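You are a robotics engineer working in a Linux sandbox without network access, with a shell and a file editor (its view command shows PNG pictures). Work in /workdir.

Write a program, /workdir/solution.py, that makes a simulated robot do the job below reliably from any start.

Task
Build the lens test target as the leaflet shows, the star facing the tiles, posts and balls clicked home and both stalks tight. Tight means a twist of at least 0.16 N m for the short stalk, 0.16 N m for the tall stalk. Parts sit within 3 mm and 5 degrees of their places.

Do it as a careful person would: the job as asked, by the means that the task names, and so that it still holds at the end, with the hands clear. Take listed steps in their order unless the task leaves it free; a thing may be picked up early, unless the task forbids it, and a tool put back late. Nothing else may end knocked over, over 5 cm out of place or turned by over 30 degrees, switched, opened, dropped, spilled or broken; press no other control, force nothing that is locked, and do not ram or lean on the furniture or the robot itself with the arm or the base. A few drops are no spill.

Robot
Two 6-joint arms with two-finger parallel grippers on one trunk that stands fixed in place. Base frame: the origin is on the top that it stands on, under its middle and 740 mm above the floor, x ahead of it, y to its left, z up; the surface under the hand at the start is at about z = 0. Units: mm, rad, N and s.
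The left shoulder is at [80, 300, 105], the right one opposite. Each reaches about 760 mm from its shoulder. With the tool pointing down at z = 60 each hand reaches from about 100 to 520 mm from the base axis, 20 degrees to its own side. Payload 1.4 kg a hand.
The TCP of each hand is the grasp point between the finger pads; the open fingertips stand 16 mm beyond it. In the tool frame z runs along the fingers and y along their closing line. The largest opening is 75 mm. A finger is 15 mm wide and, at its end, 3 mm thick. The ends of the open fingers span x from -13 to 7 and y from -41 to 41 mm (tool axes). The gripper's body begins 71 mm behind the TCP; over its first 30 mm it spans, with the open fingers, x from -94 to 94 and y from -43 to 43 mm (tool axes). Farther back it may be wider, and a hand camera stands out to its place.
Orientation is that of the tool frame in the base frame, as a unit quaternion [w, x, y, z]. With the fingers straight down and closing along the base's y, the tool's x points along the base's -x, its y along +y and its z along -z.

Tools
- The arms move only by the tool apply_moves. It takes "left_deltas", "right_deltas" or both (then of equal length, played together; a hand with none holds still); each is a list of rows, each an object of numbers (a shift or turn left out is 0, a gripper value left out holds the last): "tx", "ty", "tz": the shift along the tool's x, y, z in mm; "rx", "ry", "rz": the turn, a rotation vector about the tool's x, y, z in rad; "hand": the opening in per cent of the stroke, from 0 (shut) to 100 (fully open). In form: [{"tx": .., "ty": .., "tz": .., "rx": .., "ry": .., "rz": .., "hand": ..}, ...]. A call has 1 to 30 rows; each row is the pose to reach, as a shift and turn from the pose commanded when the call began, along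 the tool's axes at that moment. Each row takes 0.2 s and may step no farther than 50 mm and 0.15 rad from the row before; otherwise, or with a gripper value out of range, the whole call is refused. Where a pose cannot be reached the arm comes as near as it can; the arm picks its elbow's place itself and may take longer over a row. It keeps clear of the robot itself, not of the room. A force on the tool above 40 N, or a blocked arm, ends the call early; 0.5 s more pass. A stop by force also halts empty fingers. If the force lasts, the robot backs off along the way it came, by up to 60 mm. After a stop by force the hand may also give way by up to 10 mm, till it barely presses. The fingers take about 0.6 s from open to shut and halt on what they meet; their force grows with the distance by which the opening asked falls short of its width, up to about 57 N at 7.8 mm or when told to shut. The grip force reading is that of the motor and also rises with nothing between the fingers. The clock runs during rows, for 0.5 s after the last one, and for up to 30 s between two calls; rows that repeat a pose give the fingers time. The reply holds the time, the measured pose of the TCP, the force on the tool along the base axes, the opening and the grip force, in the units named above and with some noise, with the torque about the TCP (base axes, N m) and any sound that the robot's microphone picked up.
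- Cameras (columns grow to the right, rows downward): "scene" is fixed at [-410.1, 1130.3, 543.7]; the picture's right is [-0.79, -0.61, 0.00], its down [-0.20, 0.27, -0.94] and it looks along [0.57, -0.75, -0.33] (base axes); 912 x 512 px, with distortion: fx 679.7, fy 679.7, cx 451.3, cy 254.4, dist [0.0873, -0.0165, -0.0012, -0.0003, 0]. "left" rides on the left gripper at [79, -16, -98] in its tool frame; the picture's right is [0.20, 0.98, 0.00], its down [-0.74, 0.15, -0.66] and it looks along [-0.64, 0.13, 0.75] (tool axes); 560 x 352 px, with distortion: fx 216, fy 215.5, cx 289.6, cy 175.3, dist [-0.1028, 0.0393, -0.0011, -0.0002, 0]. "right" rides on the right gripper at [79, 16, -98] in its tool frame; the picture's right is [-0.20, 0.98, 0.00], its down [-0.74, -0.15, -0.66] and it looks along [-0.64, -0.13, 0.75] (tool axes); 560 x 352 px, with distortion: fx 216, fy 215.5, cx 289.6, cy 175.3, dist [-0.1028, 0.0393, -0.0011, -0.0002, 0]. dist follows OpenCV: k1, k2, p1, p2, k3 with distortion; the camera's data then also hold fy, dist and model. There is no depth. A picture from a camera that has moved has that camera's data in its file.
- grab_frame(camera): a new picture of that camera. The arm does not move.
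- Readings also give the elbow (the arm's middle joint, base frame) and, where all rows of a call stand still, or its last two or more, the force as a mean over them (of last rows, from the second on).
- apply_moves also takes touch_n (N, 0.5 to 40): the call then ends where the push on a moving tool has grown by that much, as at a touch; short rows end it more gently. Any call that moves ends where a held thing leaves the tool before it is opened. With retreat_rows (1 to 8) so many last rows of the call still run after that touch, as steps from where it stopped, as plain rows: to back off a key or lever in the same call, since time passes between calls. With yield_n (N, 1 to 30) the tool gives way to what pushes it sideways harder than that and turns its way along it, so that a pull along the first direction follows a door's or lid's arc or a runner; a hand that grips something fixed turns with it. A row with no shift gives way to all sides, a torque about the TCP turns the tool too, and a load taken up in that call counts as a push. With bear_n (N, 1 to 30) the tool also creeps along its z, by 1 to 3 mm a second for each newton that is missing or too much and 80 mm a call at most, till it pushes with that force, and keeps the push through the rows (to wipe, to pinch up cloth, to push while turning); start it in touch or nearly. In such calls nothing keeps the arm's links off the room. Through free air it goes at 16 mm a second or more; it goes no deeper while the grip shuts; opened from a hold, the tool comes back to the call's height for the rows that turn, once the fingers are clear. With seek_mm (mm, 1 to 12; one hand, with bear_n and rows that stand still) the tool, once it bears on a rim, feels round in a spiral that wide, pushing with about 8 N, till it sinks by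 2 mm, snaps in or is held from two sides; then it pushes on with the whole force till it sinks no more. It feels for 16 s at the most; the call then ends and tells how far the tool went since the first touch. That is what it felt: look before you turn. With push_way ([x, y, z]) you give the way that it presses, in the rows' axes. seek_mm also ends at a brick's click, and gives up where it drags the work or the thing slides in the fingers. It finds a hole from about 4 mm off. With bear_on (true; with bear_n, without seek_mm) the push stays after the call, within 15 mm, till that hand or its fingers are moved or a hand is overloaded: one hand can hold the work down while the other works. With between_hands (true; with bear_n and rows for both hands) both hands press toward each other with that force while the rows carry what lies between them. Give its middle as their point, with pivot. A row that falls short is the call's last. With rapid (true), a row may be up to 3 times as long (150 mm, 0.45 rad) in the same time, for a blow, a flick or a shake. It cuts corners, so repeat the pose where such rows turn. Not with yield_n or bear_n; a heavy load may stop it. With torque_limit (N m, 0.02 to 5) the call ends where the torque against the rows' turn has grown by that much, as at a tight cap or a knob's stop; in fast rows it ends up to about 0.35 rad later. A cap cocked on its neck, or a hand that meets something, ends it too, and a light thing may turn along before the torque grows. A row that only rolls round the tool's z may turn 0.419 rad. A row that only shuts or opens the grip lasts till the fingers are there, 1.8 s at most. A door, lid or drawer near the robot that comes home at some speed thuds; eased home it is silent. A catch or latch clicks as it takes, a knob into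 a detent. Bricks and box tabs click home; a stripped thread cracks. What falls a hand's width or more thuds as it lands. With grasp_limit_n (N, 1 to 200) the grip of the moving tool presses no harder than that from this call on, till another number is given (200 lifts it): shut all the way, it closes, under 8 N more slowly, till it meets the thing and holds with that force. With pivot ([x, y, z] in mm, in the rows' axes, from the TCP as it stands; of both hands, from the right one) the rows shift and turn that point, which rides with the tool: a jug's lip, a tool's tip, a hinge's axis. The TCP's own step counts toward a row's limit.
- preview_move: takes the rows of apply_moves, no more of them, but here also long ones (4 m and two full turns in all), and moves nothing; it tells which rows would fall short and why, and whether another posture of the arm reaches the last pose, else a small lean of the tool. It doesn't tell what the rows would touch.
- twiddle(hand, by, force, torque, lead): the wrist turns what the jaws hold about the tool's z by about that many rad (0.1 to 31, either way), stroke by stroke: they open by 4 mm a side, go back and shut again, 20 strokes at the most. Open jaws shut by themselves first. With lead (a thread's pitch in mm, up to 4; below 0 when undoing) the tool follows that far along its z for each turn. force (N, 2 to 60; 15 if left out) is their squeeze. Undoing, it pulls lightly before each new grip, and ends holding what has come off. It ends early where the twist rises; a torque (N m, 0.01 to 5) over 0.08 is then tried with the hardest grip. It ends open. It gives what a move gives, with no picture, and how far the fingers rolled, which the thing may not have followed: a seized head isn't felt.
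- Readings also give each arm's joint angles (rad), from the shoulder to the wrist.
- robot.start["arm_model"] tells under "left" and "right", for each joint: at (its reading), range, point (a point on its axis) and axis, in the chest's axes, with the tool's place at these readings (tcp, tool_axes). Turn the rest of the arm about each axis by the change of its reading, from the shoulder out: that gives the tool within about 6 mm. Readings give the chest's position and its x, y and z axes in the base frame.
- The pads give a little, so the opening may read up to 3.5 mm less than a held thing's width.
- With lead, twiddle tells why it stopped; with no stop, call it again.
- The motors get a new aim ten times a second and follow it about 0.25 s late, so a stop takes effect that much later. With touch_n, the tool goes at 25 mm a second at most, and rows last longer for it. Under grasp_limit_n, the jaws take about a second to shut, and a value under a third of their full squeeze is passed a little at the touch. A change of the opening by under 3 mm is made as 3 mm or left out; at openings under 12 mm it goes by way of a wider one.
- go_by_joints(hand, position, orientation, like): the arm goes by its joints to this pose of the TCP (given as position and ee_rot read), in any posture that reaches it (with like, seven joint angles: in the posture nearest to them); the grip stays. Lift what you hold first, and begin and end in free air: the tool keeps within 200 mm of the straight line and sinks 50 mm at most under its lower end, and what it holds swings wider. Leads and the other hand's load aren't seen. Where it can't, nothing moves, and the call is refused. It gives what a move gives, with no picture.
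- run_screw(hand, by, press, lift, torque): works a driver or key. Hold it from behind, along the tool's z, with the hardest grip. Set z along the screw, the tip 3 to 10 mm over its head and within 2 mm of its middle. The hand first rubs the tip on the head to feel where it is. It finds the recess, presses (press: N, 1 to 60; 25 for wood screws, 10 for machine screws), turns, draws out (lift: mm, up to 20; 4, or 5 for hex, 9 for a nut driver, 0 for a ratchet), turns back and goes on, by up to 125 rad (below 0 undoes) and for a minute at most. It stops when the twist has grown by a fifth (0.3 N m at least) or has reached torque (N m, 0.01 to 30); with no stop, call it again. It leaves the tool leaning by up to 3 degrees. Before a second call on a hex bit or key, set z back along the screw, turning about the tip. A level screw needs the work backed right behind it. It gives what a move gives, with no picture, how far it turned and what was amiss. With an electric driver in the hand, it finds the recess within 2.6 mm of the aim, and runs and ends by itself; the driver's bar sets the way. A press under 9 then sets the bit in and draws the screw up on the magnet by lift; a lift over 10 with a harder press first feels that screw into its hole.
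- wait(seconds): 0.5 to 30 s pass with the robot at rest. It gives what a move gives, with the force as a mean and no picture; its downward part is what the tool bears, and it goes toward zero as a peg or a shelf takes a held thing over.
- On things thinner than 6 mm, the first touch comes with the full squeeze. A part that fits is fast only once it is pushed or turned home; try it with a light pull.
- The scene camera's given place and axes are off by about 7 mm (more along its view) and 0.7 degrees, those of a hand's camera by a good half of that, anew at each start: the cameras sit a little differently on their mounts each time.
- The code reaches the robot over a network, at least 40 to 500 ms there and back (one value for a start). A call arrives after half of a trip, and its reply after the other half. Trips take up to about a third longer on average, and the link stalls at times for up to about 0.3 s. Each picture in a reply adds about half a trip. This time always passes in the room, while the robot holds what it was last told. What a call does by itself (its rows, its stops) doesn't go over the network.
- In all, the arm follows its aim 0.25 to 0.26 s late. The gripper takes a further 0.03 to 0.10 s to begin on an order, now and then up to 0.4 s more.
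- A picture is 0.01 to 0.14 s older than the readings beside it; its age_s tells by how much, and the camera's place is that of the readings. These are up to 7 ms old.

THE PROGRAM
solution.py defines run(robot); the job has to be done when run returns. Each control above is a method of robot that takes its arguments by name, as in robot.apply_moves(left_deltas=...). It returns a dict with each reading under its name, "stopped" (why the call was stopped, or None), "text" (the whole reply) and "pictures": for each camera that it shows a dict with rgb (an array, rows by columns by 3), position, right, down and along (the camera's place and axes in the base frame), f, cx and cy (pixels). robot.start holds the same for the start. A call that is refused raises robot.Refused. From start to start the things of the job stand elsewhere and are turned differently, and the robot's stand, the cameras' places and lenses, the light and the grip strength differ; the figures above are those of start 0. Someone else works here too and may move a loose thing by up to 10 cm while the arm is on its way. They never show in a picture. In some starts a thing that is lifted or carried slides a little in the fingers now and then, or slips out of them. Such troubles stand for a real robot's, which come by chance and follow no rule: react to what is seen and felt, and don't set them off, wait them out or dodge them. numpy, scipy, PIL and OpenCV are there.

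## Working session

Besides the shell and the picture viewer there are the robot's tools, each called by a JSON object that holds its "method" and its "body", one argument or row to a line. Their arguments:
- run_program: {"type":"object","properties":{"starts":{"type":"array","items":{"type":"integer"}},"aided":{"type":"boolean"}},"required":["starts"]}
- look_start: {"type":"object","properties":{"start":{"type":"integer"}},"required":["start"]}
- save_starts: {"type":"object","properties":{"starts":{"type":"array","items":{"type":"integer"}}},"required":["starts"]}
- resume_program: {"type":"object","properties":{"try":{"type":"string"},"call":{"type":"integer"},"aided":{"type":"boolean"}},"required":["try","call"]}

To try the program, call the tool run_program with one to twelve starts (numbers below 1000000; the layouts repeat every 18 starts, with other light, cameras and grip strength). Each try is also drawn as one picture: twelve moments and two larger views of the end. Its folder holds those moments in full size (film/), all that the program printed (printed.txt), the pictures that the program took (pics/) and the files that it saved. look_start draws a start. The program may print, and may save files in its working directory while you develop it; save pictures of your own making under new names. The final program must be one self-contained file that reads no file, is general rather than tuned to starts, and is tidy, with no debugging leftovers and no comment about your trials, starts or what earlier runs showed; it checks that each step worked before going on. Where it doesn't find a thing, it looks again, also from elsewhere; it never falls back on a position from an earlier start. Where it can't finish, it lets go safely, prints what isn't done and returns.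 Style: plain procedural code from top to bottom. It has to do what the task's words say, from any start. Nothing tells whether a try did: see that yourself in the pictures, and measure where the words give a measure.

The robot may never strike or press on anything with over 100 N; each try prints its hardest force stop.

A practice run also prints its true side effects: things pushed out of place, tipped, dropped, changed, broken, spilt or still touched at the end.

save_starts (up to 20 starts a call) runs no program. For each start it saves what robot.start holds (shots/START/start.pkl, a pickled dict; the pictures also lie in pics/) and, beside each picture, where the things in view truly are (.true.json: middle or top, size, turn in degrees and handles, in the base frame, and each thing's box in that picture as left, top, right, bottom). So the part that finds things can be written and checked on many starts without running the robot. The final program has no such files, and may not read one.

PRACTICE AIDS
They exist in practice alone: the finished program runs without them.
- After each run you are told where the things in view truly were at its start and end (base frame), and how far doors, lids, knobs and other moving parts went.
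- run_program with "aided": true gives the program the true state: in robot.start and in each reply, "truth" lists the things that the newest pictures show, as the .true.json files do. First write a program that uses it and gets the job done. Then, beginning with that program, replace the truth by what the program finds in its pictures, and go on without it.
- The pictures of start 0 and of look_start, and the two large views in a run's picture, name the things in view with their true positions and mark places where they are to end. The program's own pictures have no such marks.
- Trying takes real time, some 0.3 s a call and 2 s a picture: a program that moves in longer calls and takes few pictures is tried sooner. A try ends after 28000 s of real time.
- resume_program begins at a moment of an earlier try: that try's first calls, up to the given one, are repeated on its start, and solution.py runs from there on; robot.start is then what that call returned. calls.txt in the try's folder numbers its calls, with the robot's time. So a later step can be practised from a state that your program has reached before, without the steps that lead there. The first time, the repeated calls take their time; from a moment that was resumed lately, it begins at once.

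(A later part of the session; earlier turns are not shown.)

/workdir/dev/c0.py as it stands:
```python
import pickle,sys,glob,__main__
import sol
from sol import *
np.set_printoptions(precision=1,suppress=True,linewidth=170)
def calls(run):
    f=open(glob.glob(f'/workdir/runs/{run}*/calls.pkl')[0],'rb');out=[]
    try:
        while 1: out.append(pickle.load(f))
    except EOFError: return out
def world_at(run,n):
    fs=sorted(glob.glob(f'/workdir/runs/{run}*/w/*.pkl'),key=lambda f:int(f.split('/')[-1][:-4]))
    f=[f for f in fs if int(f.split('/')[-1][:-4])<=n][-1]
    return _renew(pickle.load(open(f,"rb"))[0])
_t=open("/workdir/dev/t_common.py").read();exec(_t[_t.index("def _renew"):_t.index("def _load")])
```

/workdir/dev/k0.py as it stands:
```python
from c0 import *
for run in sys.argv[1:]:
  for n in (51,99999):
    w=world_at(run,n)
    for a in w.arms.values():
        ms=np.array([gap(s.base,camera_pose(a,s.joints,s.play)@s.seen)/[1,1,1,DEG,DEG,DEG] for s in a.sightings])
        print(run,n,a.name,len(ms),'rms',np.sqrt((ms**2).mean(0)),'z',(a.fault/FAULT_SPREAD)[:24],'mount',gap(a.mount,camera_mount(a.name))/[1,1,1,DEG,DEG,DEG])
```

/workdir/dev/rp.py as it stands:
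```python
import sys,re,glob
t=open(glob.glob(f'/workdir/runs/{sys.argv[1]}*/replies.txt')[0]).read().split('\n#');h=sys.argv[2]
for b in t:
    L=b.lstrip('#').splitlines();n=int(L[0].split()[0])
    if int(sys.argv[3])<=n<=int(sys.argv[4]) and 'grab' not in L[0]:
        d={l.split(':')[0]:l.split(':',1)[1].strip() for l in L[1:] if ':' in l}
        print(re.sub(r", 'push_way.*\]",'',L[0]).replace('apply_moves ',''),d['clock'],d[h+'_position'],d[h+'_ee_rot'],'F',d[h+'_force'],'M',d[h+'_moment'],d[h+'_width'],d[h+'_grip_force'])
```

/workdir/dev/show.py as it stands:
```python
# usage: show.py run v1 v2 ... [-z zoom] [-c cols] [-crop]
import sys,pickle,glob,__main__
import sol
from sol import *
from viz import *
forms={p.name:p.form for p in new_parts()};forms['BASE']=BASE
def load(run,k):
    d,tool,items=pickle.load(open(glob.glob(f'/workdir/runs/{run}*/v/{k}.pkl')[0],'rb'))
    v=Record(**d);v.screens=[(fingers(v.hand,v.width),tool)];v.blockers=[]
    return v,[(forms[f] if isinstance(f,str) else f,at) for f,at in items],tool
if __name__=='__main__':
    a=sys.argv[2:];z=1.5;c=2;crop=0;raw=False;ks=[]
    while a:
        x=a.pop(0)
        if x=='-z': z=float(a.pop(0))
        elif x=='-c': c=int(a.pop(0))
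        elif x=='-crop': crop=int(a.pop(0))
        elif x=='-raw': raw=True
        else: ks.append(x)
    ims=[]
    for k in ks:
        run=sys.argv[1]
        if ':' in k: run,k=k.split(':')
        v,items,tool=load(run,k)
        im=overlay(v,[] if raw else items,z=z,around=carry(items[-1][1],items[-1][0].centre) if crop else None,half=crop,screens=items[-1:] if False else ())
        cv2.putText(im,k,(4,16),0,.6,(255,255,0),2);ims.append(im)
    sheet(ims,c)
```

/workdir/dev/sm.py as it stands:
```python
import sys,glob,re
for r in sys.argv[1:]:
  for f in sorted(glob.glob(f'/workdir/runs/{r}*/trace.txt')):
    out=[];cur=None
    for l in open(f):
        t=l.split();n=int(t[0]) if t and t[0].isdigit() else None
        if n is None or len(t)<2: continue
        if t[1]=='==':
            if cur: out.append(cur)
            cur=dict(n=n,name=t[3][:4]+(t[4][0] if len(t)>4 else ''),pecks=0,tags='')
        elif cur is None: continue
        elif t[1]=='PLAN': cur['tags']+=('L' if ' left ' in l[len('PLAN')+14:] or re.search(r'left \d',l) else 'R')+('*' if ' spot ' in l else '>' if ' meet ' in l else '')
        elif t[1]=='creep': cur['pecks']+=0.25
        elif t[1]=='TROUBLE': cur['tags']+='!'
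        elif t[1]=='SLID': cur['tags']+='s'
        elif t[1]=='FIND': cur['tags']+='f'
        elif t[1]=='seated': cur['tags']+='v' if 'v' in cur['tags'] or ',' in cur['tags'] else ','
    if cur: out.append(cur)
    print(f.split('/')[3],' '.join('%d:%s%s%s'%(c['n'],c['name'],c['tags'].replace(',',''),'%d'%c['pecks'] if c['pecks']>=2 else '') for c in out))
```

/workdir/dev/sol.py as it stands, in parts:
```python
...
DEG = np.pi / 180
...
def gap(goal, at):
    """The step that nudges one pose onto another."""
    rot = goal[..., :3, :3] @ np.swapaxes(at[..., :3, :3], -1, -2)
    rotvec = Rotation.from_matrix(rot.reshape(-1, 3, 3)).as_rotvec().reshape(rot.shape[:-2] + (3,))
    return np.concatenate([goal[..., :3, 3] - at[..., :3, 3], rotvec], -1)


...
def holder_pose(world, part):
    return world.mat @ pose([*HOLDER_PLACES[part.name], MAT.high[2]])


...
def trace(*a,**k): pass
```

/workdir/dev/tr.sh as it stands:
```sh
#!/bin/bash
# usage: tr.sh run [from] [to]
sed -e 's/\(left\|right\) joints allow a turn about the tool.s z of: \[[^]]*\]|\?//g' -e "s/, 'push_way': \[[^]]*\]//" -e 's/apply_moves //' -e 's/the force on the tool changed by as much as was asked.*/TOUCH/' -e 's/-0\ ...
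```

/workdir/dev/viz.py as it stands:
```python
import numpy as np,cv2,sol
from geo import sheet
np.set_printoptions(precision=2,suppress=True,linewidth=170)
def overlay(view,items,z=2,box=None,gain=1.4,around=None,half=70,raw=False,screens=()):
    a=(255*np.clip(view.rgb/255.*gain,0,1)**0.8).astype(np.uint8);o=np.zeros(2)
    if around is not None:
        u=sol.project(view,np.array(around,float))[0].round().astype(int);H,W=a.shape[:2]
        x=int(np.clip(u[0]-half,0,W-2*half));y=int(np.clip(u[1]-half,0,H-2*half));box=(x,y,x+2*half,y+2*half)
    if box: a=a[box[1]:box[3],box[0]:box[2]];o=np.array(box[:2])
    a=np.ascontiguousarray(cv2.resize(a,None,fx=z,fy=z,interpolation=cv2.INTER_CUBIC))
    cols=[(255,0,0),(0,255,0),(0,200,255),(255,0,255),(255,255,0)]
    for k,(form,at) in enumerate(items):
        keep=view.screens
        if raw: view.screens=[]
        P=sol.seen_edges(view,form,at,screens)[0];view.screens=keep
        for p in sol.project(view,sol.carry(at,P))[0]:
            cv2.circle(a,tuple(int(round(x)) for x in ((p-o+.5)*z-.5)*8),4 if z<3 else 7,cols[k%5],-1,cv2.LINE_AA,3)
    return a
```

{"method": "run_program", "body": {
  "starts": [26,27,28,29]
}}

```text
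start 26: the program ran to its end; ended at 1482 s after 853 calls; force stops 0; side effects: none; picture: runs/028_start26/film.png
truly, at the start (base frame, mm): target base middle [330.0, -20.0, 24.0], turned -90.0 degrees; white tile middle [373.0, 383.0, 17.0], turned -55.0 degrees; grey tile middle [175.0, 256.0, 17.0], turned -117.0 degrees; black tile middle [474.0, 227.0, 14.0], turned -62.0 degrees; teal tile middle [381.0, 323.0, 17.0], turned -163.0 degrees; purple tile middle [393.0, 178.0, 17.0], turned 19.0 degrees; yellow tile middle [133.0, 304.0, 13.0], turned 98.0 degrees; red tile middle [286.0, 196.0, 17.0], turned 133.0 degrees; green tile middle [310.0, 377.0, 17.0], turned -118.0 degrees; blue tile middle [218.0, 165.0, 17.0], turned 122.0 degrees; star chart middle [432.0, -290.0, 59.0], turned -90.0 degrees; orange rail middle [132.0, -5.0, 13.0], turned 51.0 degrees; focus ramp middle [288.0, -420.0, 42.0], turned -143.0 degrees; grooved post middle [370.0, -220.0, 74.0], turned -90.0 degrees; grooved post middle [370.0, -285.0, 74.0], turned -90.0 degrees; short stalk middle [295.0, -220.0, 35.0], turned -90.0 degrees
truly, at the end (base frame, mm): target base middle [330.0, -20.0, 24.0], turned -90.0 degrees; white tile middle [348.0, 27.0, 30.0], turned -90.0 degrees; grey tile middle [348.0, -20.0, 30.0], turned 89.0 degrees; black tile middle [348.0, -66.0, 30.0], turned 1.0 degrees; teal tile middle [302.0, 26.0, 30.0], turned -180.0 degrees; purple tile middle [302.0, -20.0, 30.0], turned 0.0 degrees; yellow tile middle [302.0, -66.0, 30.0], turned -90.0 degrees; star chart middle [421.0, 22.0, 79.0], turned -92.0 degrees; orange rail middle [131.0, -5.0, 13.0], turned 52.0 degrees; focus ramp middle [288.0, -420.0, 42.0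], turned -143.0 degrees; grooved post middle [410.0, -105.0, 94.0], turned -89.0 degrees; mirror ball middle [172.0, -200.0, 25.0], turned -80.0 degrees; tall stalk middle [266.0, -330.0, 18.0], turned -159.0 degrees; grey ball middle [99.0, -169.0, 17.0], turned -96.0 degrees; orange t-shirt middle [284.0, 654.0, 35.0], its own corners (two of the hem, then the upper outer ends) [[344.0, 678.0, 1.0], [293.0, 631.0, 1.0], [178.0, 665.0, 1.0], [260.0, 693.0, 1.0]], the middle of its top edge [268.0, 675.0, 77.0], 17% lying open; lens cloth middle [237.0, -676.0, 16.0], its own corners [[209.0, -602.0, 1.0], [217.0, -683.0, 1.0], [301.0, -792.0, 1.0], [179.0, -702.0, 1.0]], 24% lying open
While working on the black tile: the black tile does not go in.
While working on the yellow tile: no grip reaches the yellow tile.
While working on the star chart: the star chart does not go in.
While working on the star chart: the star chart does not sit in its place.
While working on the star chart: no grip reaches the star chart.
While working on the star chart: no grip reaches the star chart.
While working on the star chart: no grip reaches the star chart.
While working on the star chart: no grip reaches the star chart.
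While working on the star chart: no grip reaches the star chart.
While working on the star chart: no grip reaches the star chart.
While working on the star chart: no grip reaches the star chart.
While working on the star chart: no grip reaches the star chart.
Stopped: the star chart could not be put in.
Not done: star chart, rail, ramp, short stalk, tall stalk, mirror ball, grey ball.

start 27: the program ran to its end; ended at 797 s after 459 calls; force stops 0; side effects: none; picture: runs/028_start27/film.png
truly, at the start (base frame, mm): target base middle [380.0, 30.0, 24.0], turned -90.0 degrees; white tile middle [422.0, 401.0, 17.0], turned 79.0 degrees; grey tile middle [263.0, 281.0, 17.0], turned -18.0 degrees; black tile middle [244.0, 186.0, 17.0], turned -158.0 degrees; teal tile middle [275.0, 235.0, 17.0], turned -86.0 degrees; purple tile middle [469.0, 240.0, 17.0], turned -108.0 degrees; yellow tile middle [185.0, 328.0, 14.0], turned -136.0 degrees; red tile middle [381.0, 355.0, 17.0], turned -180.0 degrees; green tile middle [383.0, 462.0, 14.0], turned 167.0 degrees; blue tile middle [352.0, 256.0, 17.0], turned -82.0 degrees; star chart middle [482.0, -240.0, 59.0], turned -90.0 degrees; orange rail middle [124.0, 64.0, 6.0], turned 91.0 degrees; focus ramp middle [321.0, -333.0, 42.0], turned -163.0 degrees; grooved post middle [420.0, -170.0, 74.0], turned -90.0 degrees; grooved post middle [420.0, -235.0, 74.0], turned -90.0 degrees; short stalk middle [345.0, -170.0, 35.0], turned -90.0 degrees
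truly, at the end (base frame, mm): target base middle [367.0, 25.0, 24.0], turned -92.0 degrees; white tile middle [386.0, 70.0, 30.0], turned -92.0 degrees; grey tile middle [385.0, 24.0, 30.0], turned 179.0 degrees; black tile middle [383.0, -22.0, 30.0], turned -91.0 degrees; teal tile middle [341.0, 71.0, 30.0], turned -2.0 degrees; purple tile middle [339.0, 26.0, 30.0], turned -92.0 degrees; yellow tile middle [338.0, -20.0, 30.0], turned -2.0 degrees; red tile middle [295.0, 73.0, 30.0], turned 88.0 degrees; green tile middle [293.0, 27.0, 30.0], turned -2.0 degrees; blue tile middle [292.0, -19.0, 30.0], turned -1.0 degrees; star chart middle [468.0, -249.0, 59.0], turned -92.0 degrees; orange rail middle [124.0, 64.0, 6.0], turned 91.0 degrees; focus ramp middle [296.0, -336.0, 42.0], turned -165.0 degrees; grooved post middle [435.0, -195.0, 69.0], turned -102.0 degrees; short stalk middle [325.0, -174.0, 35.0], turned -92.0 degrees; mirror ball middle [214.0, -245.0, 25.0], turned -124.0 degrees
While working on the left post: the left post did not come along.
While working on the left post: the right arm was held up (stopped in row 8 (right hand): the held thing left the tool; the commanded pose is now the measured one).
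While working on the left post: the fingers did not get the left post.
While working on the left post: no grip reaches the left post.
While working on the left post: no grip reaches the left post.
While working on the left post: no grip reaches the left post.
While working on the left post: no grip reaches the left post.
While working on the left post: no grip reaches the left post.
While working on the left post: no grip reaches the left post.
While working on the left post: no grip reaches the left post.
Stopped: the left post could not be put in.
Not done: left post, star chart, rail, ramp, short stalk, tall stalk, mirror ball, grey ball.

start 28: the program ran to its end; ended at 1308 s after 812 calls; force stops 1, the hardest at 44 N; side effects: tgt rail is still touched; picture: runs/028_start28/film.png
truly, at the start (base frame, mm): target base middle [380.0, -70.0, 24.0], turned -90.0 degrees; grey tile middle [242.0, 269.0, 17.0], turned -178.0 degrees; black tile middle [223.0, 109.0, 17.0], turned 76.0 degrees; teal tile middle [401.0, 231.0, 17.0], turned -154.0 degrees; purple tile middle [462.0, 139.0, 17.0], turned -72.0 degrees; red tile middle [347.0, 298.0, 17.0], turned 28.0 degrees; green tile middle [468.0, 327.0, 17.0], turned 111.0 degrees; blue tile middle [400.0, 304.0, 17.0], turned -55.0 degrees; star chart middle [482.0, -340.0, 59.0], turned -90.0 degrees; orange rail middle [165.0, -56.0, 11.0], turned -116.0 degrees; focus ramp middle [348.0, -408.0, 42.0], turned 75.0 degrees; grooved post middle [420.0, -270.0, 74.0], turned -90.0 degrees; grooved post middle [420.0, -335.0, 74.0], turned -90.0 degrees; short stalk middle [332.0, -254.0, 18.0], turned -51.0 degrees; mirror ball middle [168.0, -380.0, 17.0], turned 83.0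 degrees; tall stalk middle [345.0, -345.0, 53.0], turned -90.0 degrees
truly, at the end (base frame, mm): target base middle [378.0, -71.0, 24.0], turned -90.0 degrees; white tile middle [396.0, -25.0, 30.0], turned 179.0 degrees; grey tile middle [395.0, -70.0, 30.0], turned 180.0 degrees; black tile middle [395.0, -116.0, 30.0], turned 90.0 degrees; teal tile middle [350.0, -24.0, 30.0], turned 179.0 degrees; purple tile middle [350.0, -71.0, 30.0], turned 180.0 degrees; yellow tile middle [349.0, -116.0, 30.0], turned 89.0 degrees; red tile middle [304.0, -24.0, 30.0], turned 0.0 degrees; green tile middle [304.0, -71.0, 30.0], turned 90.0 degrees; blue tile middle [304.0, -116.0, 30.0], turned -180.0 degrees; star chart middle [471.0, -46.0, 79.0], turned -91.0 degrees; orange rail middle [121.0, -484.0, 188.0], turned 111.0 degrees; focus ramp middle [344.0, -408.0, 42.0], turned 75.0 degrees; grooved post middle [458.0, 14.0, 94.0], turned -88.0 degrees; grooved post middle [457.0, -156.0, 94.0], turned -89.0 degrees; short stalk middle [329.0, -255.0, 18.0], turned -47.0 degrees
While working on the white tile: the white tile does not go in.
While working on the star chart: the right arm was held up (stopped in row 9 (right hand): the force on the tool passed its limit at 44 N (the readings are from after the stop); the commanded pose is now the measured one).
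While working on the star chart: the right arm was held up (stopped in row 7 (right hand): the held thing left the tool; the commanded pose is now the measured one).
While working on the rail: the fingers did not get the rail.
While working on the rail: the rail does not go in.
While working on the rail: there is no place to put the rail down.
While working on the rail: there is no place to put the rail down.
While working on the rail: there is no place to put the rail down.
While working on the rail: there is no place to put the rail down.
While working on the rail: there is no place to put the rail down.
While working on the rail: there is no place to put the rail down.
While working on the rail: there is no place to put the rail down.
While working on the rail: there is no place to put the rail down.
Stopped: the rail could not be put in.
Not done: rail, ramp, short stalk, tall stalk, mirror ball, grey ball.

start 29: the program ran to its end; ended at 786 s after 515 calls; force stops 0; side effects: tgt rail is still touched; picture: runs/028_start29/film.png
truly, at the start (base frame, mm): target base middle [380.0, 130.0, 24.0], turned -90.0 degrees; white tile middle [442.0, 462.0, 17.0], turned 87.0 degrees; grey tile middle [265.0, 516.0, 17.0], turned -72.0 degrees; black tile middle [465.0, 537.0, 17.0], turned -89.0 degrees; teal tile middle [364.0, 428.0, 17.0], turned 29.0 degrees; purple tile middle [413.0, 325.0, 17.0], turned -72.0 degrees; yellow tile middle [206.0, 516.0, 17.0], turned 22.0 degrees; red tile middle [357.0, 539.0, 17.0], turned -153.0 degrees; green tile middle [507.0, 390.0, 17.0], turned -65.0 degrees; blue tile middle [187.0, 261.0, 14.0], turned 90.0 degrees; star chart middle [482.0, -140.0, 59.0], turned -90.0 degrees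; focus ramp middle [310.0, -228.0, 42.0], turned -89.0 degrees; grooved post middle [420.0, -70.0, 74.0], turned -90.0 degrees; grooved post middle [420.0, -135.0, 74.0], turned -90.0 degrees; short stalk middle [334.0, -111.0, 18.0], turned -113.0 degrees; mirror ball middle [303.0, -282.0, 25.0], turned -56.0 degrees
truly, at the end (base frame, mm): target base middle [380.0, 130.0, 24.0], turned -90.0 degrees; white tile middle [398.0, 176.0, 30.0], turned 0.0 degrees; grey tile middle [398.0, 130.0, 30.0], turned -179.0 degrees; black tile middle [398.0, 84.0, 30.0], turned 180.0 degrees; teal tile middle [353.0, 176.0, 30.0], turned -90.0 degrees; purple tile middle [352.0, 130.0, 30.0], turned -90.0 degrees; yellow tile middle [353.0, 84.0, 30.0], turned -90.0 degrees; red tile middle [307.0, 176.0, 30.0], turned -180.0 degrees; green tile middle [306.0, 130.0, 30.0], turned -180.0 degrees; star chart middle [460.0, 130.0, 93.0], turned -90.0 degrees; orange rail middle [103.0, 429.0, 206.0], turned 67.0 degrees; focus ramp middle [310.0, -228.0, 42.0], turned -89.0 degrees; grooved post middle [460.0, 215.0, 94.0], turned -90.0 degrees; grooved post middle [460.0, 45.0, 94.0], turned -91.0 degrees; short stalk middle [334.0, -111.0, 18.0], turned -113.0 degrees; tall stalk middle [345.0, -145.0, 53.0], turned -90.0 degrees
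While working on the rail: the rail does not go in.
While working on the rail: there is no place to put the rail down.
While working on the rail: there is no place to put the rail down.
While working on the rail: there is no place to put the rail down.
While working on the rail: there is no place to put the rail down.
While working on the rail: there is no place to put the rail down.
While working on the rail: there is no place to put the rail down.
While working on the rail: there is no place to put the rail down.
While working on the rail: there is no place to put the rail down.
While working on the rail: there is no place to put the rail down.
Stopped: the rail could not be put in.
Not done: rail, ramp, short stalk, tall stalk, mirror ball, grey ball.
```

```bash
cd /workdir/dev; export OMP_NUM_THREADS=1; python3 sm.py 028; grep -n "saved left post" ../runs/028_start27/trace.txt | head -3; N=$(grep "saved left post" ../runs/028_start27/trace.txt | head -1 | cut -d' ' -f1); W=170 ./tr.sh 028_start27 $N $((N+60)) | cut -c1-190 | head -50; python3 rp.py 028_start27 right $((N+3)) $((N+17)) | cut -c1-200
```

```text
028_start26 81:blactL!16 207:blact 216:blactL2 250:greytL 271:whittL 290:yellt! 290:yelltLs 310:purptL 329:tealtL 348:bluetL 367:greetL 387:redtL 406:righpR 433:leftpR 460:starcR>sss!16 622:starcssssvv!14 802:starcff! 851:starc! 851:starc! 851:starc! 851:starc! 851:starc! 851:starc! 851:starc! 853:end
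028_start27 81:blactL 101:greytL 121:whittL2 154:yelltL* 171:yelltL 191:purptL2 221:tealtL 242:bluetL 261:greetL 281:redtL 301:righpRs 328:leftpR! 345:leftp! 346:leftpffR! 403:leftpff! 457:leftp! 457:leftp! 457:leftp! 457:leftp! 457:leftp! 457:leftp! 459:end
028_start28 83:blactR 105:greytL5 163:whittL!16 295:whitt 304:whittL 324:yelltR 351:purptL 372:tealtL2 402:bluetL 423:greetL 444:redtL 463:righpRs 489:leftpR 518:starcR>! 542:starc! 543:starcss9 645:railR! 664:railfL>ssss!16 809:rail! 810:rail! 810:rail! 810:rail! 810:rail! 810:rail! 810:rail! 810:rail! 812:end
028_start29 84:blactL 103:greytL 123:whittL 145:yelltL 165:purptL 186:tealtLs2 215:bluetL* 232:bluetL 251:greetL 271:redtL 292:righpR 320:leftpL2 355:starcR 381:railLsss!16 511:rail! 513:rail! 513:rail! 513:rail! 513:rail! 513:rail! 513:rail! 513:rail! 513:rail! 515:end
284:328 == saved left post
296:345 == saved left post
299:346 == saved left post
328 == saved left post
328 PLAN left post right 1.17 direct [-3.1 0 70.6] [0.9 0 -0.5]
329 get clear 2
332 spot left post 08 0.30 [-0.7 -2.5 0.6 -0.3 -0.2 -0.8] <v74>
333   settle [0.3 1.4 -0.1] [0.1 0.3 0.4]
334    > {'touch_n': 12} F [-1.4 0.6 1.9] w 35.60 
334   settle [0.1 0.1 1.1] [0.3 0 -0.3]
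336 JAM [0.5 0.5 -11.0] [-9.3 1.0 8.0]
338 JAM [4.8 1.0 -16.0] [-8.1 1.4 9.2]
340 JAM [1.5 0.6 -13.5] [-8.7 1.6 9.2]
342 JAM [2.7 -0.1 -13.4] [-8.9 1.8 10.0]
345 TROUBLE left post the left post did not come along
345 == saved left post
346    > {} F [-1.4 0.8 1.6] w 12.60 stopped in row 8 (right hand): the held thing left the tool; the commanded pose is now the measured one
346 TROUBLE left post the right arm was held up (stopped in row 8 (right hand): the held thing left the tool; the commanded pose is now the measured one)
346 == saved left post
354 FIND left post 0 4 False
331 {} (1.2s real) 534.1 [388.9, -164.9, 96.1] [0.463, 0.117, 0.878, -0.036] F [-0.5, 0.1, 3.1] M [-0.01, 0.07, 0.02] 35.6 0.0
333 {} (0.8s real) 535.4 [402.0, -168.9, 85.5] [0.465, 0.118, 0.877, -0.036] F [-0.9, 0.1, 2.9] M [-0.01, 0.03, -0.08] 35.6 0.5
334 {'touch_n': 12} (1.2s real) 537.0 [421.8, -172.3, 71.6] [0.464, 0.112, 0.878, -0.034] F [-1.4, 0.6, 1.9] M [-0.02, 0.07, -0.06] 35.6 0.0
335 {} (0.8s real) 538.0 [420.3, -176.8, 70.8] [0.46, 0.101, 0.881, -0.051] F [0.9, 1.2, 4.1] M [-0.16, 0.13, 0.32] 20.5 55.1
336 {} (1.1s real) 539.2 [410.6, -175.6, 78.9] [0.429, 0.078, 0.899, -0.049] F [0.5, 0.5, -11.0] M [0.17, -0.07, 0.14] 19.1 55.0
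337 {} (1.1s real) 540.4 [419.8, -177.6, 73.6] [0.459, 0.079, 0.883, -0.059] F [-6.0, -0.9, 13.7] M [0.01, 0.54, 0.53] 19.4 55.1
338 {} (1.1s real) 541.6 [411.7, -174.4, 80.0] [0.432, 0.078, 0.897, -0.051] F [4.8, 1.0, -16.0] M [0.05, -0.42, 0.25] 19.1 54.5
339 {} (1.1s real) 542.8 [419.4, -177.4, 74.3] [0.461, 0.078, 0.882, -0.061] F [-6.8, -1.3, 14.3] M [-0.03, 0.51, 0.54] 19.4 55.4
340 {} (1.2s real) 544.0 [412.8, -174.7, 80.0] [0.432, 0.076, 0.897, -0.053] F [1.5, 0.6, -13.5] M [0.05, -0.26, 0.24] 19.1 55.2
341 {} (1.2s real) 545.2 [421.8, -177.4, 74.1] [0.459, 0.077, 0.883, -0.062] F [-6.7, -0.2, 12.4] M [0.01, 0.52, 0.53] 19.4 55.3
342 {} (1.2s real) 546.4 [413.1, -174.3, 80.8] [0.432, 0.077, 0.897, -0.052] F [2.7, -0.1, -13.4] M [0.05, -0.28, 0.24] 19.1 54.7
343 {} (1.2s real) 547.6 [423.2, -177.8, 74.4] [0.461, 0.079, 0.882, -0.061] F [-6.3, -0.1, 12.4] M [-0.01, 0.51, 0.54] 19.4 54.7
344 {} (1.3s real) 548.9 [422.0, -176.5, 69.6] [0.46, 0.094, 0.881, -0.053] F [-2.3, -0.9, 0.6] M [-0.11, -0.01, 0.0] 27.4 0.0
345 {} (1.0s real) 550.1 [401.0, -168.2, 85.4] [0.46, 0.094, 0.882, -0.047] F [4.5, 1.6, 0.7] M [0.07, -0.01, 0.08] 27.4 0.0
```

```bash
cd /workdir/dev; export OMP_NUM_THREADS=1; cat > k3.py <<'E'
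from c0 import *
for d in sorted(glob.glob('/workdir/runs/02[78]_*')):
    run=d.split('/')[-1];n=min(int(f.split('/')[-1][:-4]) for f in glob.glob(d+'/w/*.pkl'));w=world_at(run,n)
    print(run,*[gap(p.at,holder_pose(w,p))/[1,1,1,DEG,DEG,DEG] for p in w.parts[9:12]])
E
python3 k3.py; python3 k0.py 028_start27 2>&1 | tail -2 | cut -c1-250; python3 show.py 028_start27 74 -z 1.6
```

```text
027_start21 [-1.   2.2 -0.3  2.   3.5 -6.1] [ 2.4  0.1  0.4  0.3 -4.3 -0.6] [ 3.7  0.6 -1.6  1.1 -3.9  0. ]
027_start23 [ 1.8  1.4  0.1  2.  -3.3 -0.1] [0.6 2.4 0.7 1.7 1.9 1.5] [ 4.3 -0.6  0.2 -0.3 -5.3 -0.2]
027_start24 [ 1.6  2.  -0.3  2.5 -3.2 -0.1] [ 0.8  2.1  0.2  1.8  2.2 -1.5] [ 4.4 -1.   0.5 -0.2 -5.4 -0.2]
027_start25 [ 2.4 -1.7 -0.1 -0.3  0.9 -4.4] [  3.1  -2.2   0.1  -0.9   0.  -10.6] [ 7.4  1.2 -0.   0.5 -3.2  0.5]
028_start26 [ 0.2  0.1 -0.2 -0.6 -2.  -1.8] [-3.   1.1  0.3 -0.4  3.6 -0.3] [ 0.9  0.1 -0.7  0.2 -2.7  0.1]
028_start27 [  0.8  -1.4   0.5  -1.1   0.3 -13.7] [ -2.    0.6  -0.1   0.9   2.5 -13.7] [ 6.1 -0.4 -1.1  0.1 -3.1  0.1]
028_start28 [-2.1  1.4 -0.4  0.5  3.3 -2.7] [  2.5  -1.8  -0.   -0.8   0.  -12.7] [ 2.1  1.3  0.7  0.1 -3.8  0.2]
028_start29 [ 2.1 -4.2  0.7 -2.9 -3.4  0.4] [-1.6 -0.6 -0.3 -0.9 -1.4 -1.7] [ 3.5 -0.1 -0.5  0.3 -3.6  0.3]
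      ~~~~~~~~~~~~~~~~~~~~~~~~~~~~~~~~~~~~~~~~~~~~~~~~^^^^
IndexError: list index out of range
```

View /tmp/a.png

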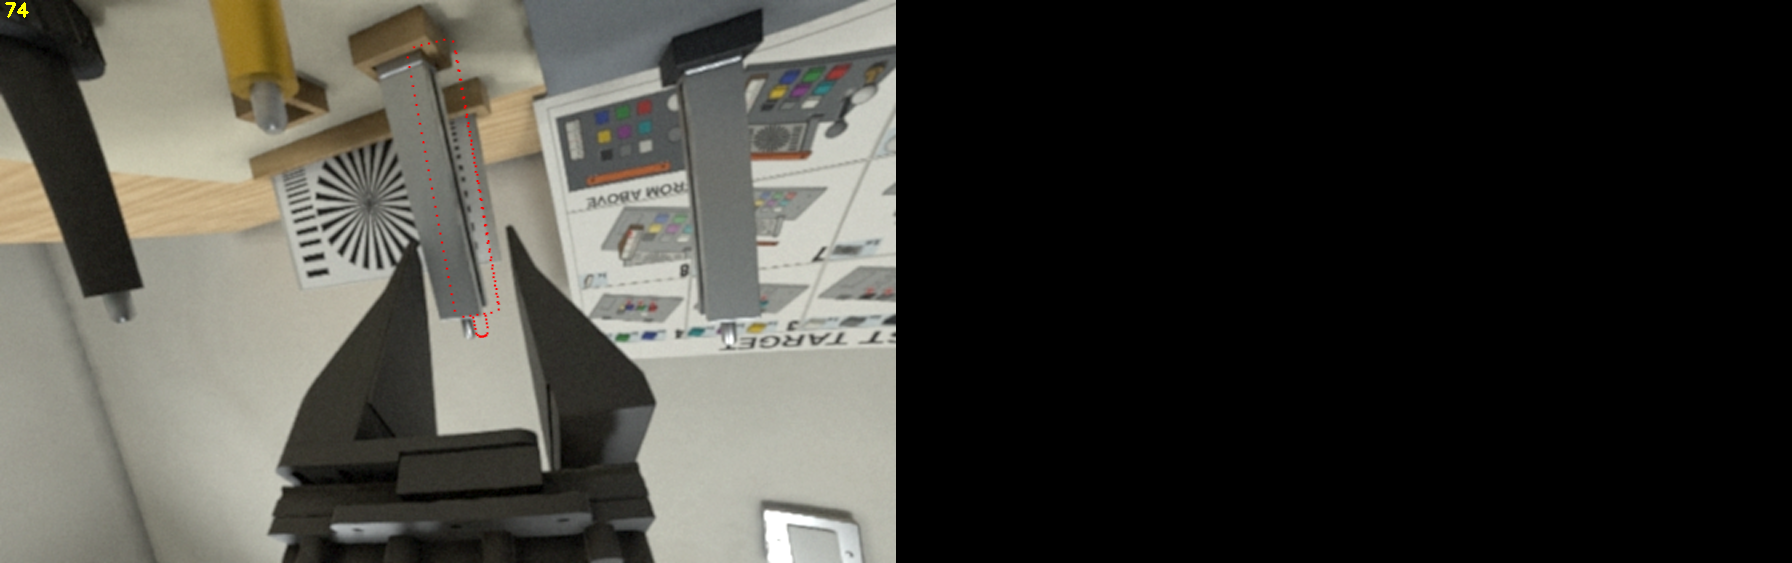

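```bash
cd /workdir/dev; export OMP_NUM_THREADS=1; W=170 ./tr.sh 028_start26 81 135 | grep -v "settle\|creep\|   > {}" | cut -c1-150 | head -32; echo; W=170 ./tr.sh 028_start28 163 215 | grep -v "settle\|creep\|   > {}" | cut -c1-150 | head -26; sed -i 's/for n in (51,99999)/for n in (99999,)/' k0.py; python3 k0.py 028_start26 028_start28 028_start29 | cut -c1-250
```

```text
81 again black tile 0.65 [-1.1 -0.6 0 0.1 0.2 0.2]
81 again grey tile 0.70 [0.3 0.2 0.8 0.2 -1.4 89.9]
81 again white tile 0.67 [0.6 -1.2 -0.8 0.1 -1.3 -0.1]
81 again yellow tile 0.70 [0.6 -0.1 -1.3 -33.5 -8.1 83.0]
81 again purple tile 0.80 [-0.6 -0.5 0 0.2 -0.2 0]
81 again teal tile 0.88 [-0.1 -0.5 -1.1 0.2 -0.7 0.2]
81 again blue tile 0.76 [-0.5 0.3 0.6 0.5 -0.3 -0.2]
81 again green tile 0.80 [0.3 -1.1 0 0.6 -0.8 -0.2]
81 again red tile 0.77 [-0.5 0.4 0.1 0.9 -0.6 0.1]
81 again rail 0.68 [0.5 -0.2 -0.3 -0.7 -0.7 -0.2]
81 again ramp 0.55 [0.6 1.3 -2.7 0.1 -0.1 0.1]
81 again short stalk 0.54 [-0.2 -0.2 -0.1 -0.3 0 0]
81 again tall stalk 0.65 [0.1 1.1 -0.4 0.2 0.2 0]
81 again mirror ball 0.42 [0.4 -0.5 -2.3 0 -0.2 -0.2]
81 again grey ball 0.72 [0.1 -0.1 -0.5 0.1 1.0 -0.2]
81 == saved black tile
81 PLAN black tile left 1.90 direct [0 7.2 22.0] [0.0 -0.6 -0.8]
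83 spot black tile 0.50 0.80 [-0.3 -1.2 -0.1 0.8 -0.2 -0.3] <v1>
85    > {'touch_n': 12} F [-0.2 0.7 1.2] w 44.00 
88 in hand 0.74 48 [0.1 0.1 0.3 -0.2 0.2 0] free 0.75 [-0.1 0.5 0.5 -0.1 0.3 0] <v2>
91 base 0.83 317 [1.0 1.4 -0.3 0 0 0.2] <v3>
91 in hand 0.86 48 [0.1 0.3 0.3 0.2 -0.1 -0.1] free 0.89 [0.0 1.4 0.6 0.6 -0.1 0.1] <v4>
96 over [-0.7 -2.0 3.2 -0.6 0.2 0] F [3.1 -2.3 3.5] -> 4.06
101 base 0.82 321 [-0.2 0.2 0.1 0 0 0] <v5>
101 base 0.76 352 [-0.6 0.4 0.1 0.1 -0.2 0] <v6>
101 in hand 0.60 100 [0.1 1.6 0.7 0.6 0.1 0.3] free 0.60 [0.0 1.6 0.7 0.6 0.1 0.3] <v7>
101 witness <v8>
106 over [-1.1 -1.0 3.2 -0.5 0 -0.4] F [-0.6 1.1 2.9] -> 3.64
112 over [-0.5 0.4 1.9 -0.1 0 0] F [2.8 0.1 5.7] -> 3.90
118 over [-0.4 -0.5 2.0 -0.1 0.1 -0.1] F [-5.9 5.4 3.2] -> 2.64
119 over [-0.6 -1.0 1.3 -0.3 0.1 -0.2] F [-2.8 5.1 7.4] -> 4.19
119 over [-0.6 -1.0 1.3 -0.3 0.1 -0.2] F [-2.8 5.1 7.4] -> 4.19

163 base 0.73 340 [-0.3 0.2 0.4 0 0.2 -0.2] <v19>
163 base 0.78 393 [-0.8 1.0 0.4 0.1 0 0.2] <v20>
163 seated grey tile 0.53 82 free 0.52 [-0.2 -0.3 -0.5 0 0.6 -1.3] <v21>
163 == saved white tile
163 PLAN white tile left 0.65 direct [0.0 4.7 23.0] [0 -0.3 -0.9]
167 spot white tile 0.32 0.67 [1.3 -0.8 0.1 -0.2 -0.4 -1.0] <v22>
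169    > {'touch_n': 12} F [0.3 0.5 1.3] w 44.00 
172 in hand 0.58 44 [0.3 -0.2 0.4 0.3 0.1 0] free 0.58 [0.3 -0.4 0.2 0.4 0.1 0] <v23>
174 base 0.68 338 [-1.2 -1.1 -0.3 0.1 0.1 -0.3] <v24>
174 in hand 0.60 44 [0.1 0.1 -0.1 0.6 0.1 0.1] free 0.71 [-0.5 1.8 0.8 1.7 0.3 0.7] <v25>
179 over [0.5 -0.6 1.6 0 0.1 -0.2] F [-0.9 1.0 3.0] -> 2.03
180 over [0.4 -0.6 1.0 -0.1 0.2 -0.2] F [1.3 -0.6 8.7] -> 3.90
180 over [0.4 -0.6 1.0 -0.1 0.2 -0.2] F [1.3 -0.6 8.7] -> 3.90
180 over [0.4 -0.6 1.0 -0.1 0.2 -0.2] F [1.3 -0.6 8.7] -> 3.90
181   press 3 [1.3 -2.4 2.7] joints off [2.0 4.9 -4.9 -0.4 -5.1 -3.3] trim [0.4 5.1 3.3] lead 4.96
182   press 6 [3.5 -4.1 8.6] joints off [1.6 3.6 -3.5 -2.4 -3.6 -2.9] trim [2.8 8.7 6.2] lead 10.19
182 over [0.4 0.3 0.9 0.1 0.3 -0.1] F [3.5 -4.1 8.6] -> 3.71
183 over [1.5 -1.2 11.7 -0.1 0.1 -0.1] F [8.0 -5.6 0.2] -> 11.71
186 base 0.67 336 [-0.8 -0.6 0.4 0 0 -0.3] <v26>
186 base 0.77 431 [-0.6 0.5 0 0 -0.1 0] <v27>
186 in hand 0.77 102 [-0.1 1.4 0.6 1.3 0.1 1.1] free 0.78 [-0.1 1.5 0.6 1.3 0.1 1.1] <v28>
186 witness <v29>
191 over [0.4 -0.5 3.3 0 0.1 -0.1] F [0.4 -0.4 5.7] -> 4.91
197 over [-0.7 0.2 2.2 0.4 -0.1 -0.2] F [0.1 -0.1 2.4] -> 2.36
198 over [-0.7 0.3 1.6 0.4 0 -0.1] F [1.7 -0.5 7.1] -> 3.76
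198 over [-0.7 0.3 1.6 0.4 0 -0.1] F [1.7 -0.5 7.1] -> 3.76
028_start26 99999 left 23 rms [0.6 3.8 1.4 1.3 0.3 0.4] z [ 0.6  0.2  0.1  0.4 -1.  -0.1 -0.1  0.1  0.3 -0.7 -0.2  0.   0.2 -0.  -0.   0.1  0.2  0.   0.   0.5  0.2  0.6  0.8  0. ] mount [-2.3  2.1 -1.4  0.2 -0.1 -0.2]
028_start26 99999 right 31 rms [0.5 0.7 0.7 0.1 0.2 0.1] z [-0.3 -0.2  0.  -0.1 -0.9 -0.2 -0.2  0.1 -0.2 -1.2  0.2 -0.6  0.2  0.1 -0.  -0.   0.3  0.1  0.   0.4  0.6  0.6  1.1  0. ] mount [-0.7  3.1  6.7  0.  -0.2 -0.1]
028_start28 99999 left 20 rms [1.3 4.6 2.3 1.6 0.4 0.6] z [ 0.6  0.2  0.2  0.4 -1.4  0.1  0.1  0.8  0.3 -0.9 -1.4 -0.1 -0.  -0.1  0.2 -0.1  0.2  0.   0.   0.3  0.2  0.6  0.5  0. ] mount [-5.9  2.9  3.2 -0.1 -0.  -0.2]
028_start28 99999 right 24 rms [0.9 0.6 0.4 0.2 0.1 0.2] z [-0.4 -0.3  0.1 -0.  -0.9  0.1  0.1  0.7 -0.8 -0.7 -0.8  0.2  0.3 -0.1  0.   0.   0.  -0.   0.   0.4  0.5  0.4  1.1  0. ] mount [-6.8  1.2  6.9 -0.3 -0.5 -0.1]
028_start29 99999 left 24 rms [0.7 0.5 0.4 0.1 0.2 0.1] z [-1.   0.1  0.7  0.2 -1.  -0.  -0.   0.3  0.3 -1.1  0.   0.3 -0.1 -0.1  0.1  0.3  0.2 -0.   0.   0.5  0.6  0.5  1.1  0. ] mount [-2.9 -1.7 -4.5  0.   0.2  0. ]
028_start29 99999 right 17 rms [1.  2.2 1.3 0.3 0.3 0.4] z [ 1.4 -0.2 -0.6 -1.  -0.8  0.2  0.2  0.1  0.6  1.3 -0.   0.5  0.3  0.2 -0.7  0.1 -0.2 -0.1  0.   0.5  0.   0.5  0.6  0. ] mount [ 1.8 -0.7 -6.2  0.1  0.3 -0.4]
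```

```bash
cd /workdir/dev; cat > ov.py <<'E'
import glob,re,sys
kind=sys.argv[1]
for f in sorted(glob.glob('/workdir/runs/02[6-9]*/trace.txt')+glob.glob('/workdir/runs/0[3-9]*/trace.txt')):
    if len(sys.argv)>2 and not any(a in f for a in sys.argv[2:]): continue
    out=[];cur=None;prev=''
    for l in open(f):
        t=l.split()
        if len(t)<2: continue
        if t[1]=='==': cur=[] if kind in l else None; cur is not None and out.append(cur)
        elif cur is not None and t[1]=='over' and prev=='creep':
            v=[float(x) for x in re.findall(r'-?[\d.]+',l)];cur.append('%.1f(%d)'%(v[-1],v[9]))
        if t[1]!='>': prev=t[1]
    print(f.split('/')[3][:11],' | '.join(' '.join(c[:9]) for c in out if c))
E
python3 ov.py tile; for k in rail chart ramp; do echo $k; python3 ov.py $k; done
```

```text
026_start18 2.9(2) | -0.2(2) | 1.2(7) | 3.0(2) | 0.7(2) | 1.6(2) | 1.7(1) | 2.0(1) | 1.1(1) | 2.5(11) | -0.2(1)
026_start19 0.6(5) | 0.2(6) | 0.7(1) | 1.0(2) | -0.2(1) | 3.3(1) 0.8(2) | -0.5(0) | 0.7(1) | 2.0(1) | 2.2(0) | 0.1(2)
026_start20 1.9(1) | 1.7(2) | 1.1(0) | 0.7(1) | 0.7(4) | 0.0(0) | 3.5(2) 1.3(0) | 2.3(2) | 0.2(0) | 0.3(2) | 0.4(0)
026_start22 7.1(7) 2.4(5) | 4.0(14) | 4.0(14) | 0.4(8) | 2.2(1) | -1.0(3) | 1.4(2) | 6.7(20) | 0.8(7) | -0.0(1) | 1.1(3) | 0.4(1) | 5.2(7) 1.7(6) | 0.8(4) | 3.3(11) | 0.7(1)
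027_start21 -0.1(1) | 2.7(1) | 1.5(4) | 1.3(1) | 1.7(1) | 0.6(1) | 1.9(1) | 1.6(0) | 0.1(2)
027_start23 1.6(1) | 2.0(1) | 2.2(0) | 2.6(5) 3.1(6) 1.7(1) 3.3(6) 1.8(3) 2.7(7) 1.6(3) | 0.8(2) | 1.4(2) | 1.4(1) | 2.0(0) | 0.8(1)
027_start24 1.8(0) | 1.0(2) | 2.2(1) | 1.9(0) | 0.8(1) | 0.7(1) | 0.3(1) | 0.6(1) | -0.2(1)
027_start25 2.2(1) | 2.3(0) | -0.3(0) | 2.1(0) | 1.6(2) | 0.9(2) | 1.4(2) | 0.8(1) | -0.4(0)
028_start26 4.1(3) 3.6(2) 3.9(5) 2.6(3) 4.0(6) 4.2(4) 3.3(3) 6.4(7) 3.8(3) | 1.2(4) | 2.6(1) 2.2(0) | 1.2(1) | 2.0(0) | 1.9(2) | 0.7(0) | 0.4(1) | 0.4(1) | 0.7(1) | 2.2(1)
028_start27 -1.0(2) | -0.1(1) | 3.4(0) 0.3(0) | 0.0(4) | 1.2(1) | 3.8(5) -0.2(0) | -0.2(1) | 0.3(1) | 3.1(4) | 1.4(1)
028_start28 3.1(0) | 3.5(5) 3.8(6) 2.2(2) 4.2(3) 2.9(1) | 2.0(3) 4.9(5) 2.4(2) 3.1(5) 3.6(1) 3.6(5) 5.5(7) 5.9(6) 5.3(8) | 2.1(9) | 1.2(1) | 1.0(3) | 2.9(0) | 4.2(5) 0.4(0) | 1.1(2) | 1.3(0) | 0.5(1)
028_start29 0.9(1) | 0.5(1) | 0.1(0) | 2.3(2) | -0.5(2) | 4.6(7) 0.7(1) | 0.4(2) | 2.0(1) | 1.0(1) | 1.1(1)
rail
026_start18 3.8(1)
026_start19 3.7(1)
026_start20 
026_start22 
027_start21 4.6(0)
027_start23 4.2(2)
027_start24 3.9(2)
027_start25 4.3(1)
028_start26 
028_start27 
028_start28 16.2(8) 16.8(10) 15.4(8) 16.7(11) 17.4(10) 15.9(8) 17.9(11) 15.1(8) 14.0(6)
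028_start29 13.5(10) 8.8(7) 7.7(6) 4.5(3) 10.8(10) 10.9(8) 11.2(8) 14.9(11) 16.3(14)
chart
026_start18 52.8(2)
026_start19 91.1(7) 80.9(-3)
026_start20 56.9(1) 51.2(2)
026_start22 90.7(6) 87.2(0) 90.5(6) 80.9(3)
027_start21 52.4(2)
027_start23 98.8(3)
027_start24 98.4(3)
027_start25 99.5(2) 97.4(2)
028_start26 111.2(12) 109.1(10) 107.8(10) 113.1(11) 102.6(1) 98.7(2) 100.4(2) 108.6(9) 100.1(-4) | 98.3(4) 97.4(0) 96.9(2) 96.8(2) 97.5(2) 98.5(4) 99.7(4) 98.8(3) 97.4(4)
028_start27 
028_start28 79.3(5) 65.0(1) 69.2(-3) 68.1(2) 76.2(4) 66.8(1) 77.0(5) 69.2(1) 66.7(1)
028_start29 50.0(3)
ramp
026_start18 5.8(5) 7.6(9) 8.9(9) 7.8(8) 10.2(14) 8.7(9) 10.2(12) 9.1(12) 8.9(11)
026_start19 2.9(9) | 6.3(5) 7.6(5) 7.9(4) 7.4(6) 8.8(6) 7.2(4) 9.2(8) 8.4(7) 7.1(4) | 2.0(7) | 5.2(-1) 6.7(7) 6.5(5) 2.9(1) 7.1(6) 5.4(3) 5.6(2) 4.9(3) 8.3(6) | 4.8(11) | 6.5(6) | 4.1(8)
026_start20 
026_start22 
027_start21 1.3(8) | 3.0(1)
027_start23 5.4(18) | 1.9(2)
027_start24 0.8(-1)
027_start25 1.4(1)
028_start26 
028_start27 
028_start28 
028_start29 
```

```bash
cd /workdir/dev; export OMP_NUM_THREADS=1; W=170 ./tr.sh 028_start29 381 440 | grep -v "settle\|   > {}" | cut -c1-150 | head -48; python3 show.py 028_start29 98 99 -z 1.5
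```

```text
381 base 0.59 260 [0.1 -0.4 0.2 -0.1 0.2 0.1] <v85>
381 base 0.63 271 [0.5 -1.4 0.6 0.1 -0.1 -0.3] <v86>
381 seated star chart 0.88 128 free 0.89 [0.4 -0.1 1.4 0.1 -0.4 0.1] <v87>
381 == saved rail
381 PLAN rail left 4.98 direct [0.0 58.2 17.3] [0.0 0.6 -0.8]
385 spot rail 0.67 0.86 [0.2 -1.1 -1.1 -1.2 -1.3 -0.8] <v88>
390    > {'touch_n': 12} F [-1.1 5.6 8.8] w 36.30 
393 in hand 0.90 93 [-0.4 0.2 2.4 1.1 0.4 0.4] free 0.92 [-0.7 1.8 2.5 1.0 0.7 0.3] <v89>
397 base 0.82 91 [-0.7 -0.2 1.0 -0.2 0 -0.3] <v90>
397 base 0.73 344 [1.8 -1.6 -1.8 -0.1 -0.1 -0.3] <v91>
397 in hand 0.68 268 [-0.7 1.6 1.1 0.5 3.2 0.6] free 0.69 [-0.7 1.7 1.1 0.5 3.3 0.6] <v92>
397 witness <v93>
398   creep [1.7 -0.5 0.2 -0.1 -0.5 -0.2]
399   creep [1.3 -0.2 -1.1 0.1 -0.2 0.1]
400   creep [0.9 -0.8 -1.8 0 -0.3 -0.2]
401   creep [-0.4 0.2 -11.3 0.2 0 0.5]
402 over [0.5 -0.2 10.3 -0.2 -0.8 -0.2] F [3.8 0.2 10.8] -> 13.52
405 base 0.83 106 [-0.2 -0.3 0.5 -0.2 0.1 -0.1] <v94>
405 base 0.77 343 [1.4 -1.7 -1.8 -0.2 -0.1 -0.3] <v95>
405 in hand 0.74 254 [-0.8 1.3 2.8 2.2 3.2 0.8] free 0.76 [-0.8 1.4 2.7 2.2 3.5 0.8] <v96>
405 witness <v97>
406   creep [1.4 -0.3 -0.4 -0.4 -0.3 0.1]
407   creep [1.2 -0.8 -2.1 -0.3 -0.3 0.1]
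408   creep [-0.3 -0.3 -2.4 -0.1 0.2 0]
409   creep [-0.7 -0.4 -11.9 0 0.4 0]
410 over [1.5 0.3 6.6 -0.1 -0.5 0.2] F [5.7 -1.3 7.8] -> 8.80
412   creep [-0.4 0.1 -2.1 0.4 0 -0.3]
413   creep [0.5 0.7 -2.5 0.1 -0.5 0.2]
414   creep [1.4 0.3 -0.1 -0.1 -0.5 0.1]
415   creep [0.0 1.0 -10.9 0 -0.4 0.1]
416 over [0.1 -0.4 6.2 -0.2 -0.3 -0.1] F [4.9 -1.2 6.1] -> 7.74
417 over [0.4 -0.2 2.2 -0.3 -1.1 0] F [5.3 -1.2 9.0] -> 4.86
417 over [0.4 -0.2 2.2 -0.3 -1.1 0] F [5.3 -1.2 9.0] -> 4.86
417 over [0.4 -0.2 2.2 -0.3 -1.1 0] F [5.3 -1.2 9.0] -> 4.86
418   press 3 [-1.1 0.1 -1.8] joints off [0.9 -9.8 17.4 -15.9 0.1 -0.5] trim [15.9 -0.1 0.5] lead 4.55
419   press 6 [1.7 -1.0 2.4] joints off [-1.3 -5.2 9.3 -6.1 -2.6 0.7] trim [22.0 2.6 -0.2] lead 11.67
419 over [-0.9 0.9 2.5 0 0.3 0.1] F [1.7 -1.0 2.4] -> 2.60
420 over [0.4 0.2 21.7 -0.3 -0.6 0.1] F [-4.2 1.2 -2.9] -> 21.71
421   creep [-0.1 1.0 -3.5 0.1 0.5 -0.2]
422   creep [0.1 0.3 -1.5 -0.1 -0.3 0]
423   creep [1.3 -0.5 -1.3 -0.4 -0.5 0]
424   creep [0.5 0 -10.2 0.2 -0.1 -0.1]
425 over [0.3 0.5 4.1 -0.2 -0.2 -0.1] F [8.9 -1.8 3.2] -> 4.52
426 over [0.5 -0.6 2.2 -0.3 -0.3 -0.1] F [5.0 -0.2 8.4] -> 4.54
426 over [0.5 -0.6 2.2 -0.3 -0.3 -0.1] F [5.0 -0.2 8.4] -> 4.54
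426 over [0.5 -0.6 2.2 -0.3 -0.3 -0.1] F [5.0 -0.2 8.4] -> 4.54
427   press 3 [-6.0 0.8 -2.6] joints off [0.1 -0.5 2.2 -2.3 -2.0 -4.7] trim [2.3 2.0 4.7] lead 4.49
428   press 6 [1.5 -1.3 4.7] joints off [3.4 1.4 -0.8 0.3 -7.8 -3.1] trim [2.0 9.8 7.9] lead 9.54
```

```bash
cd /workdir/dev; export OMP_NUM_THREADS=1; python3 show.py 028_start29 89 92 93 97 -z 1.4
```

```text
(no output)
```

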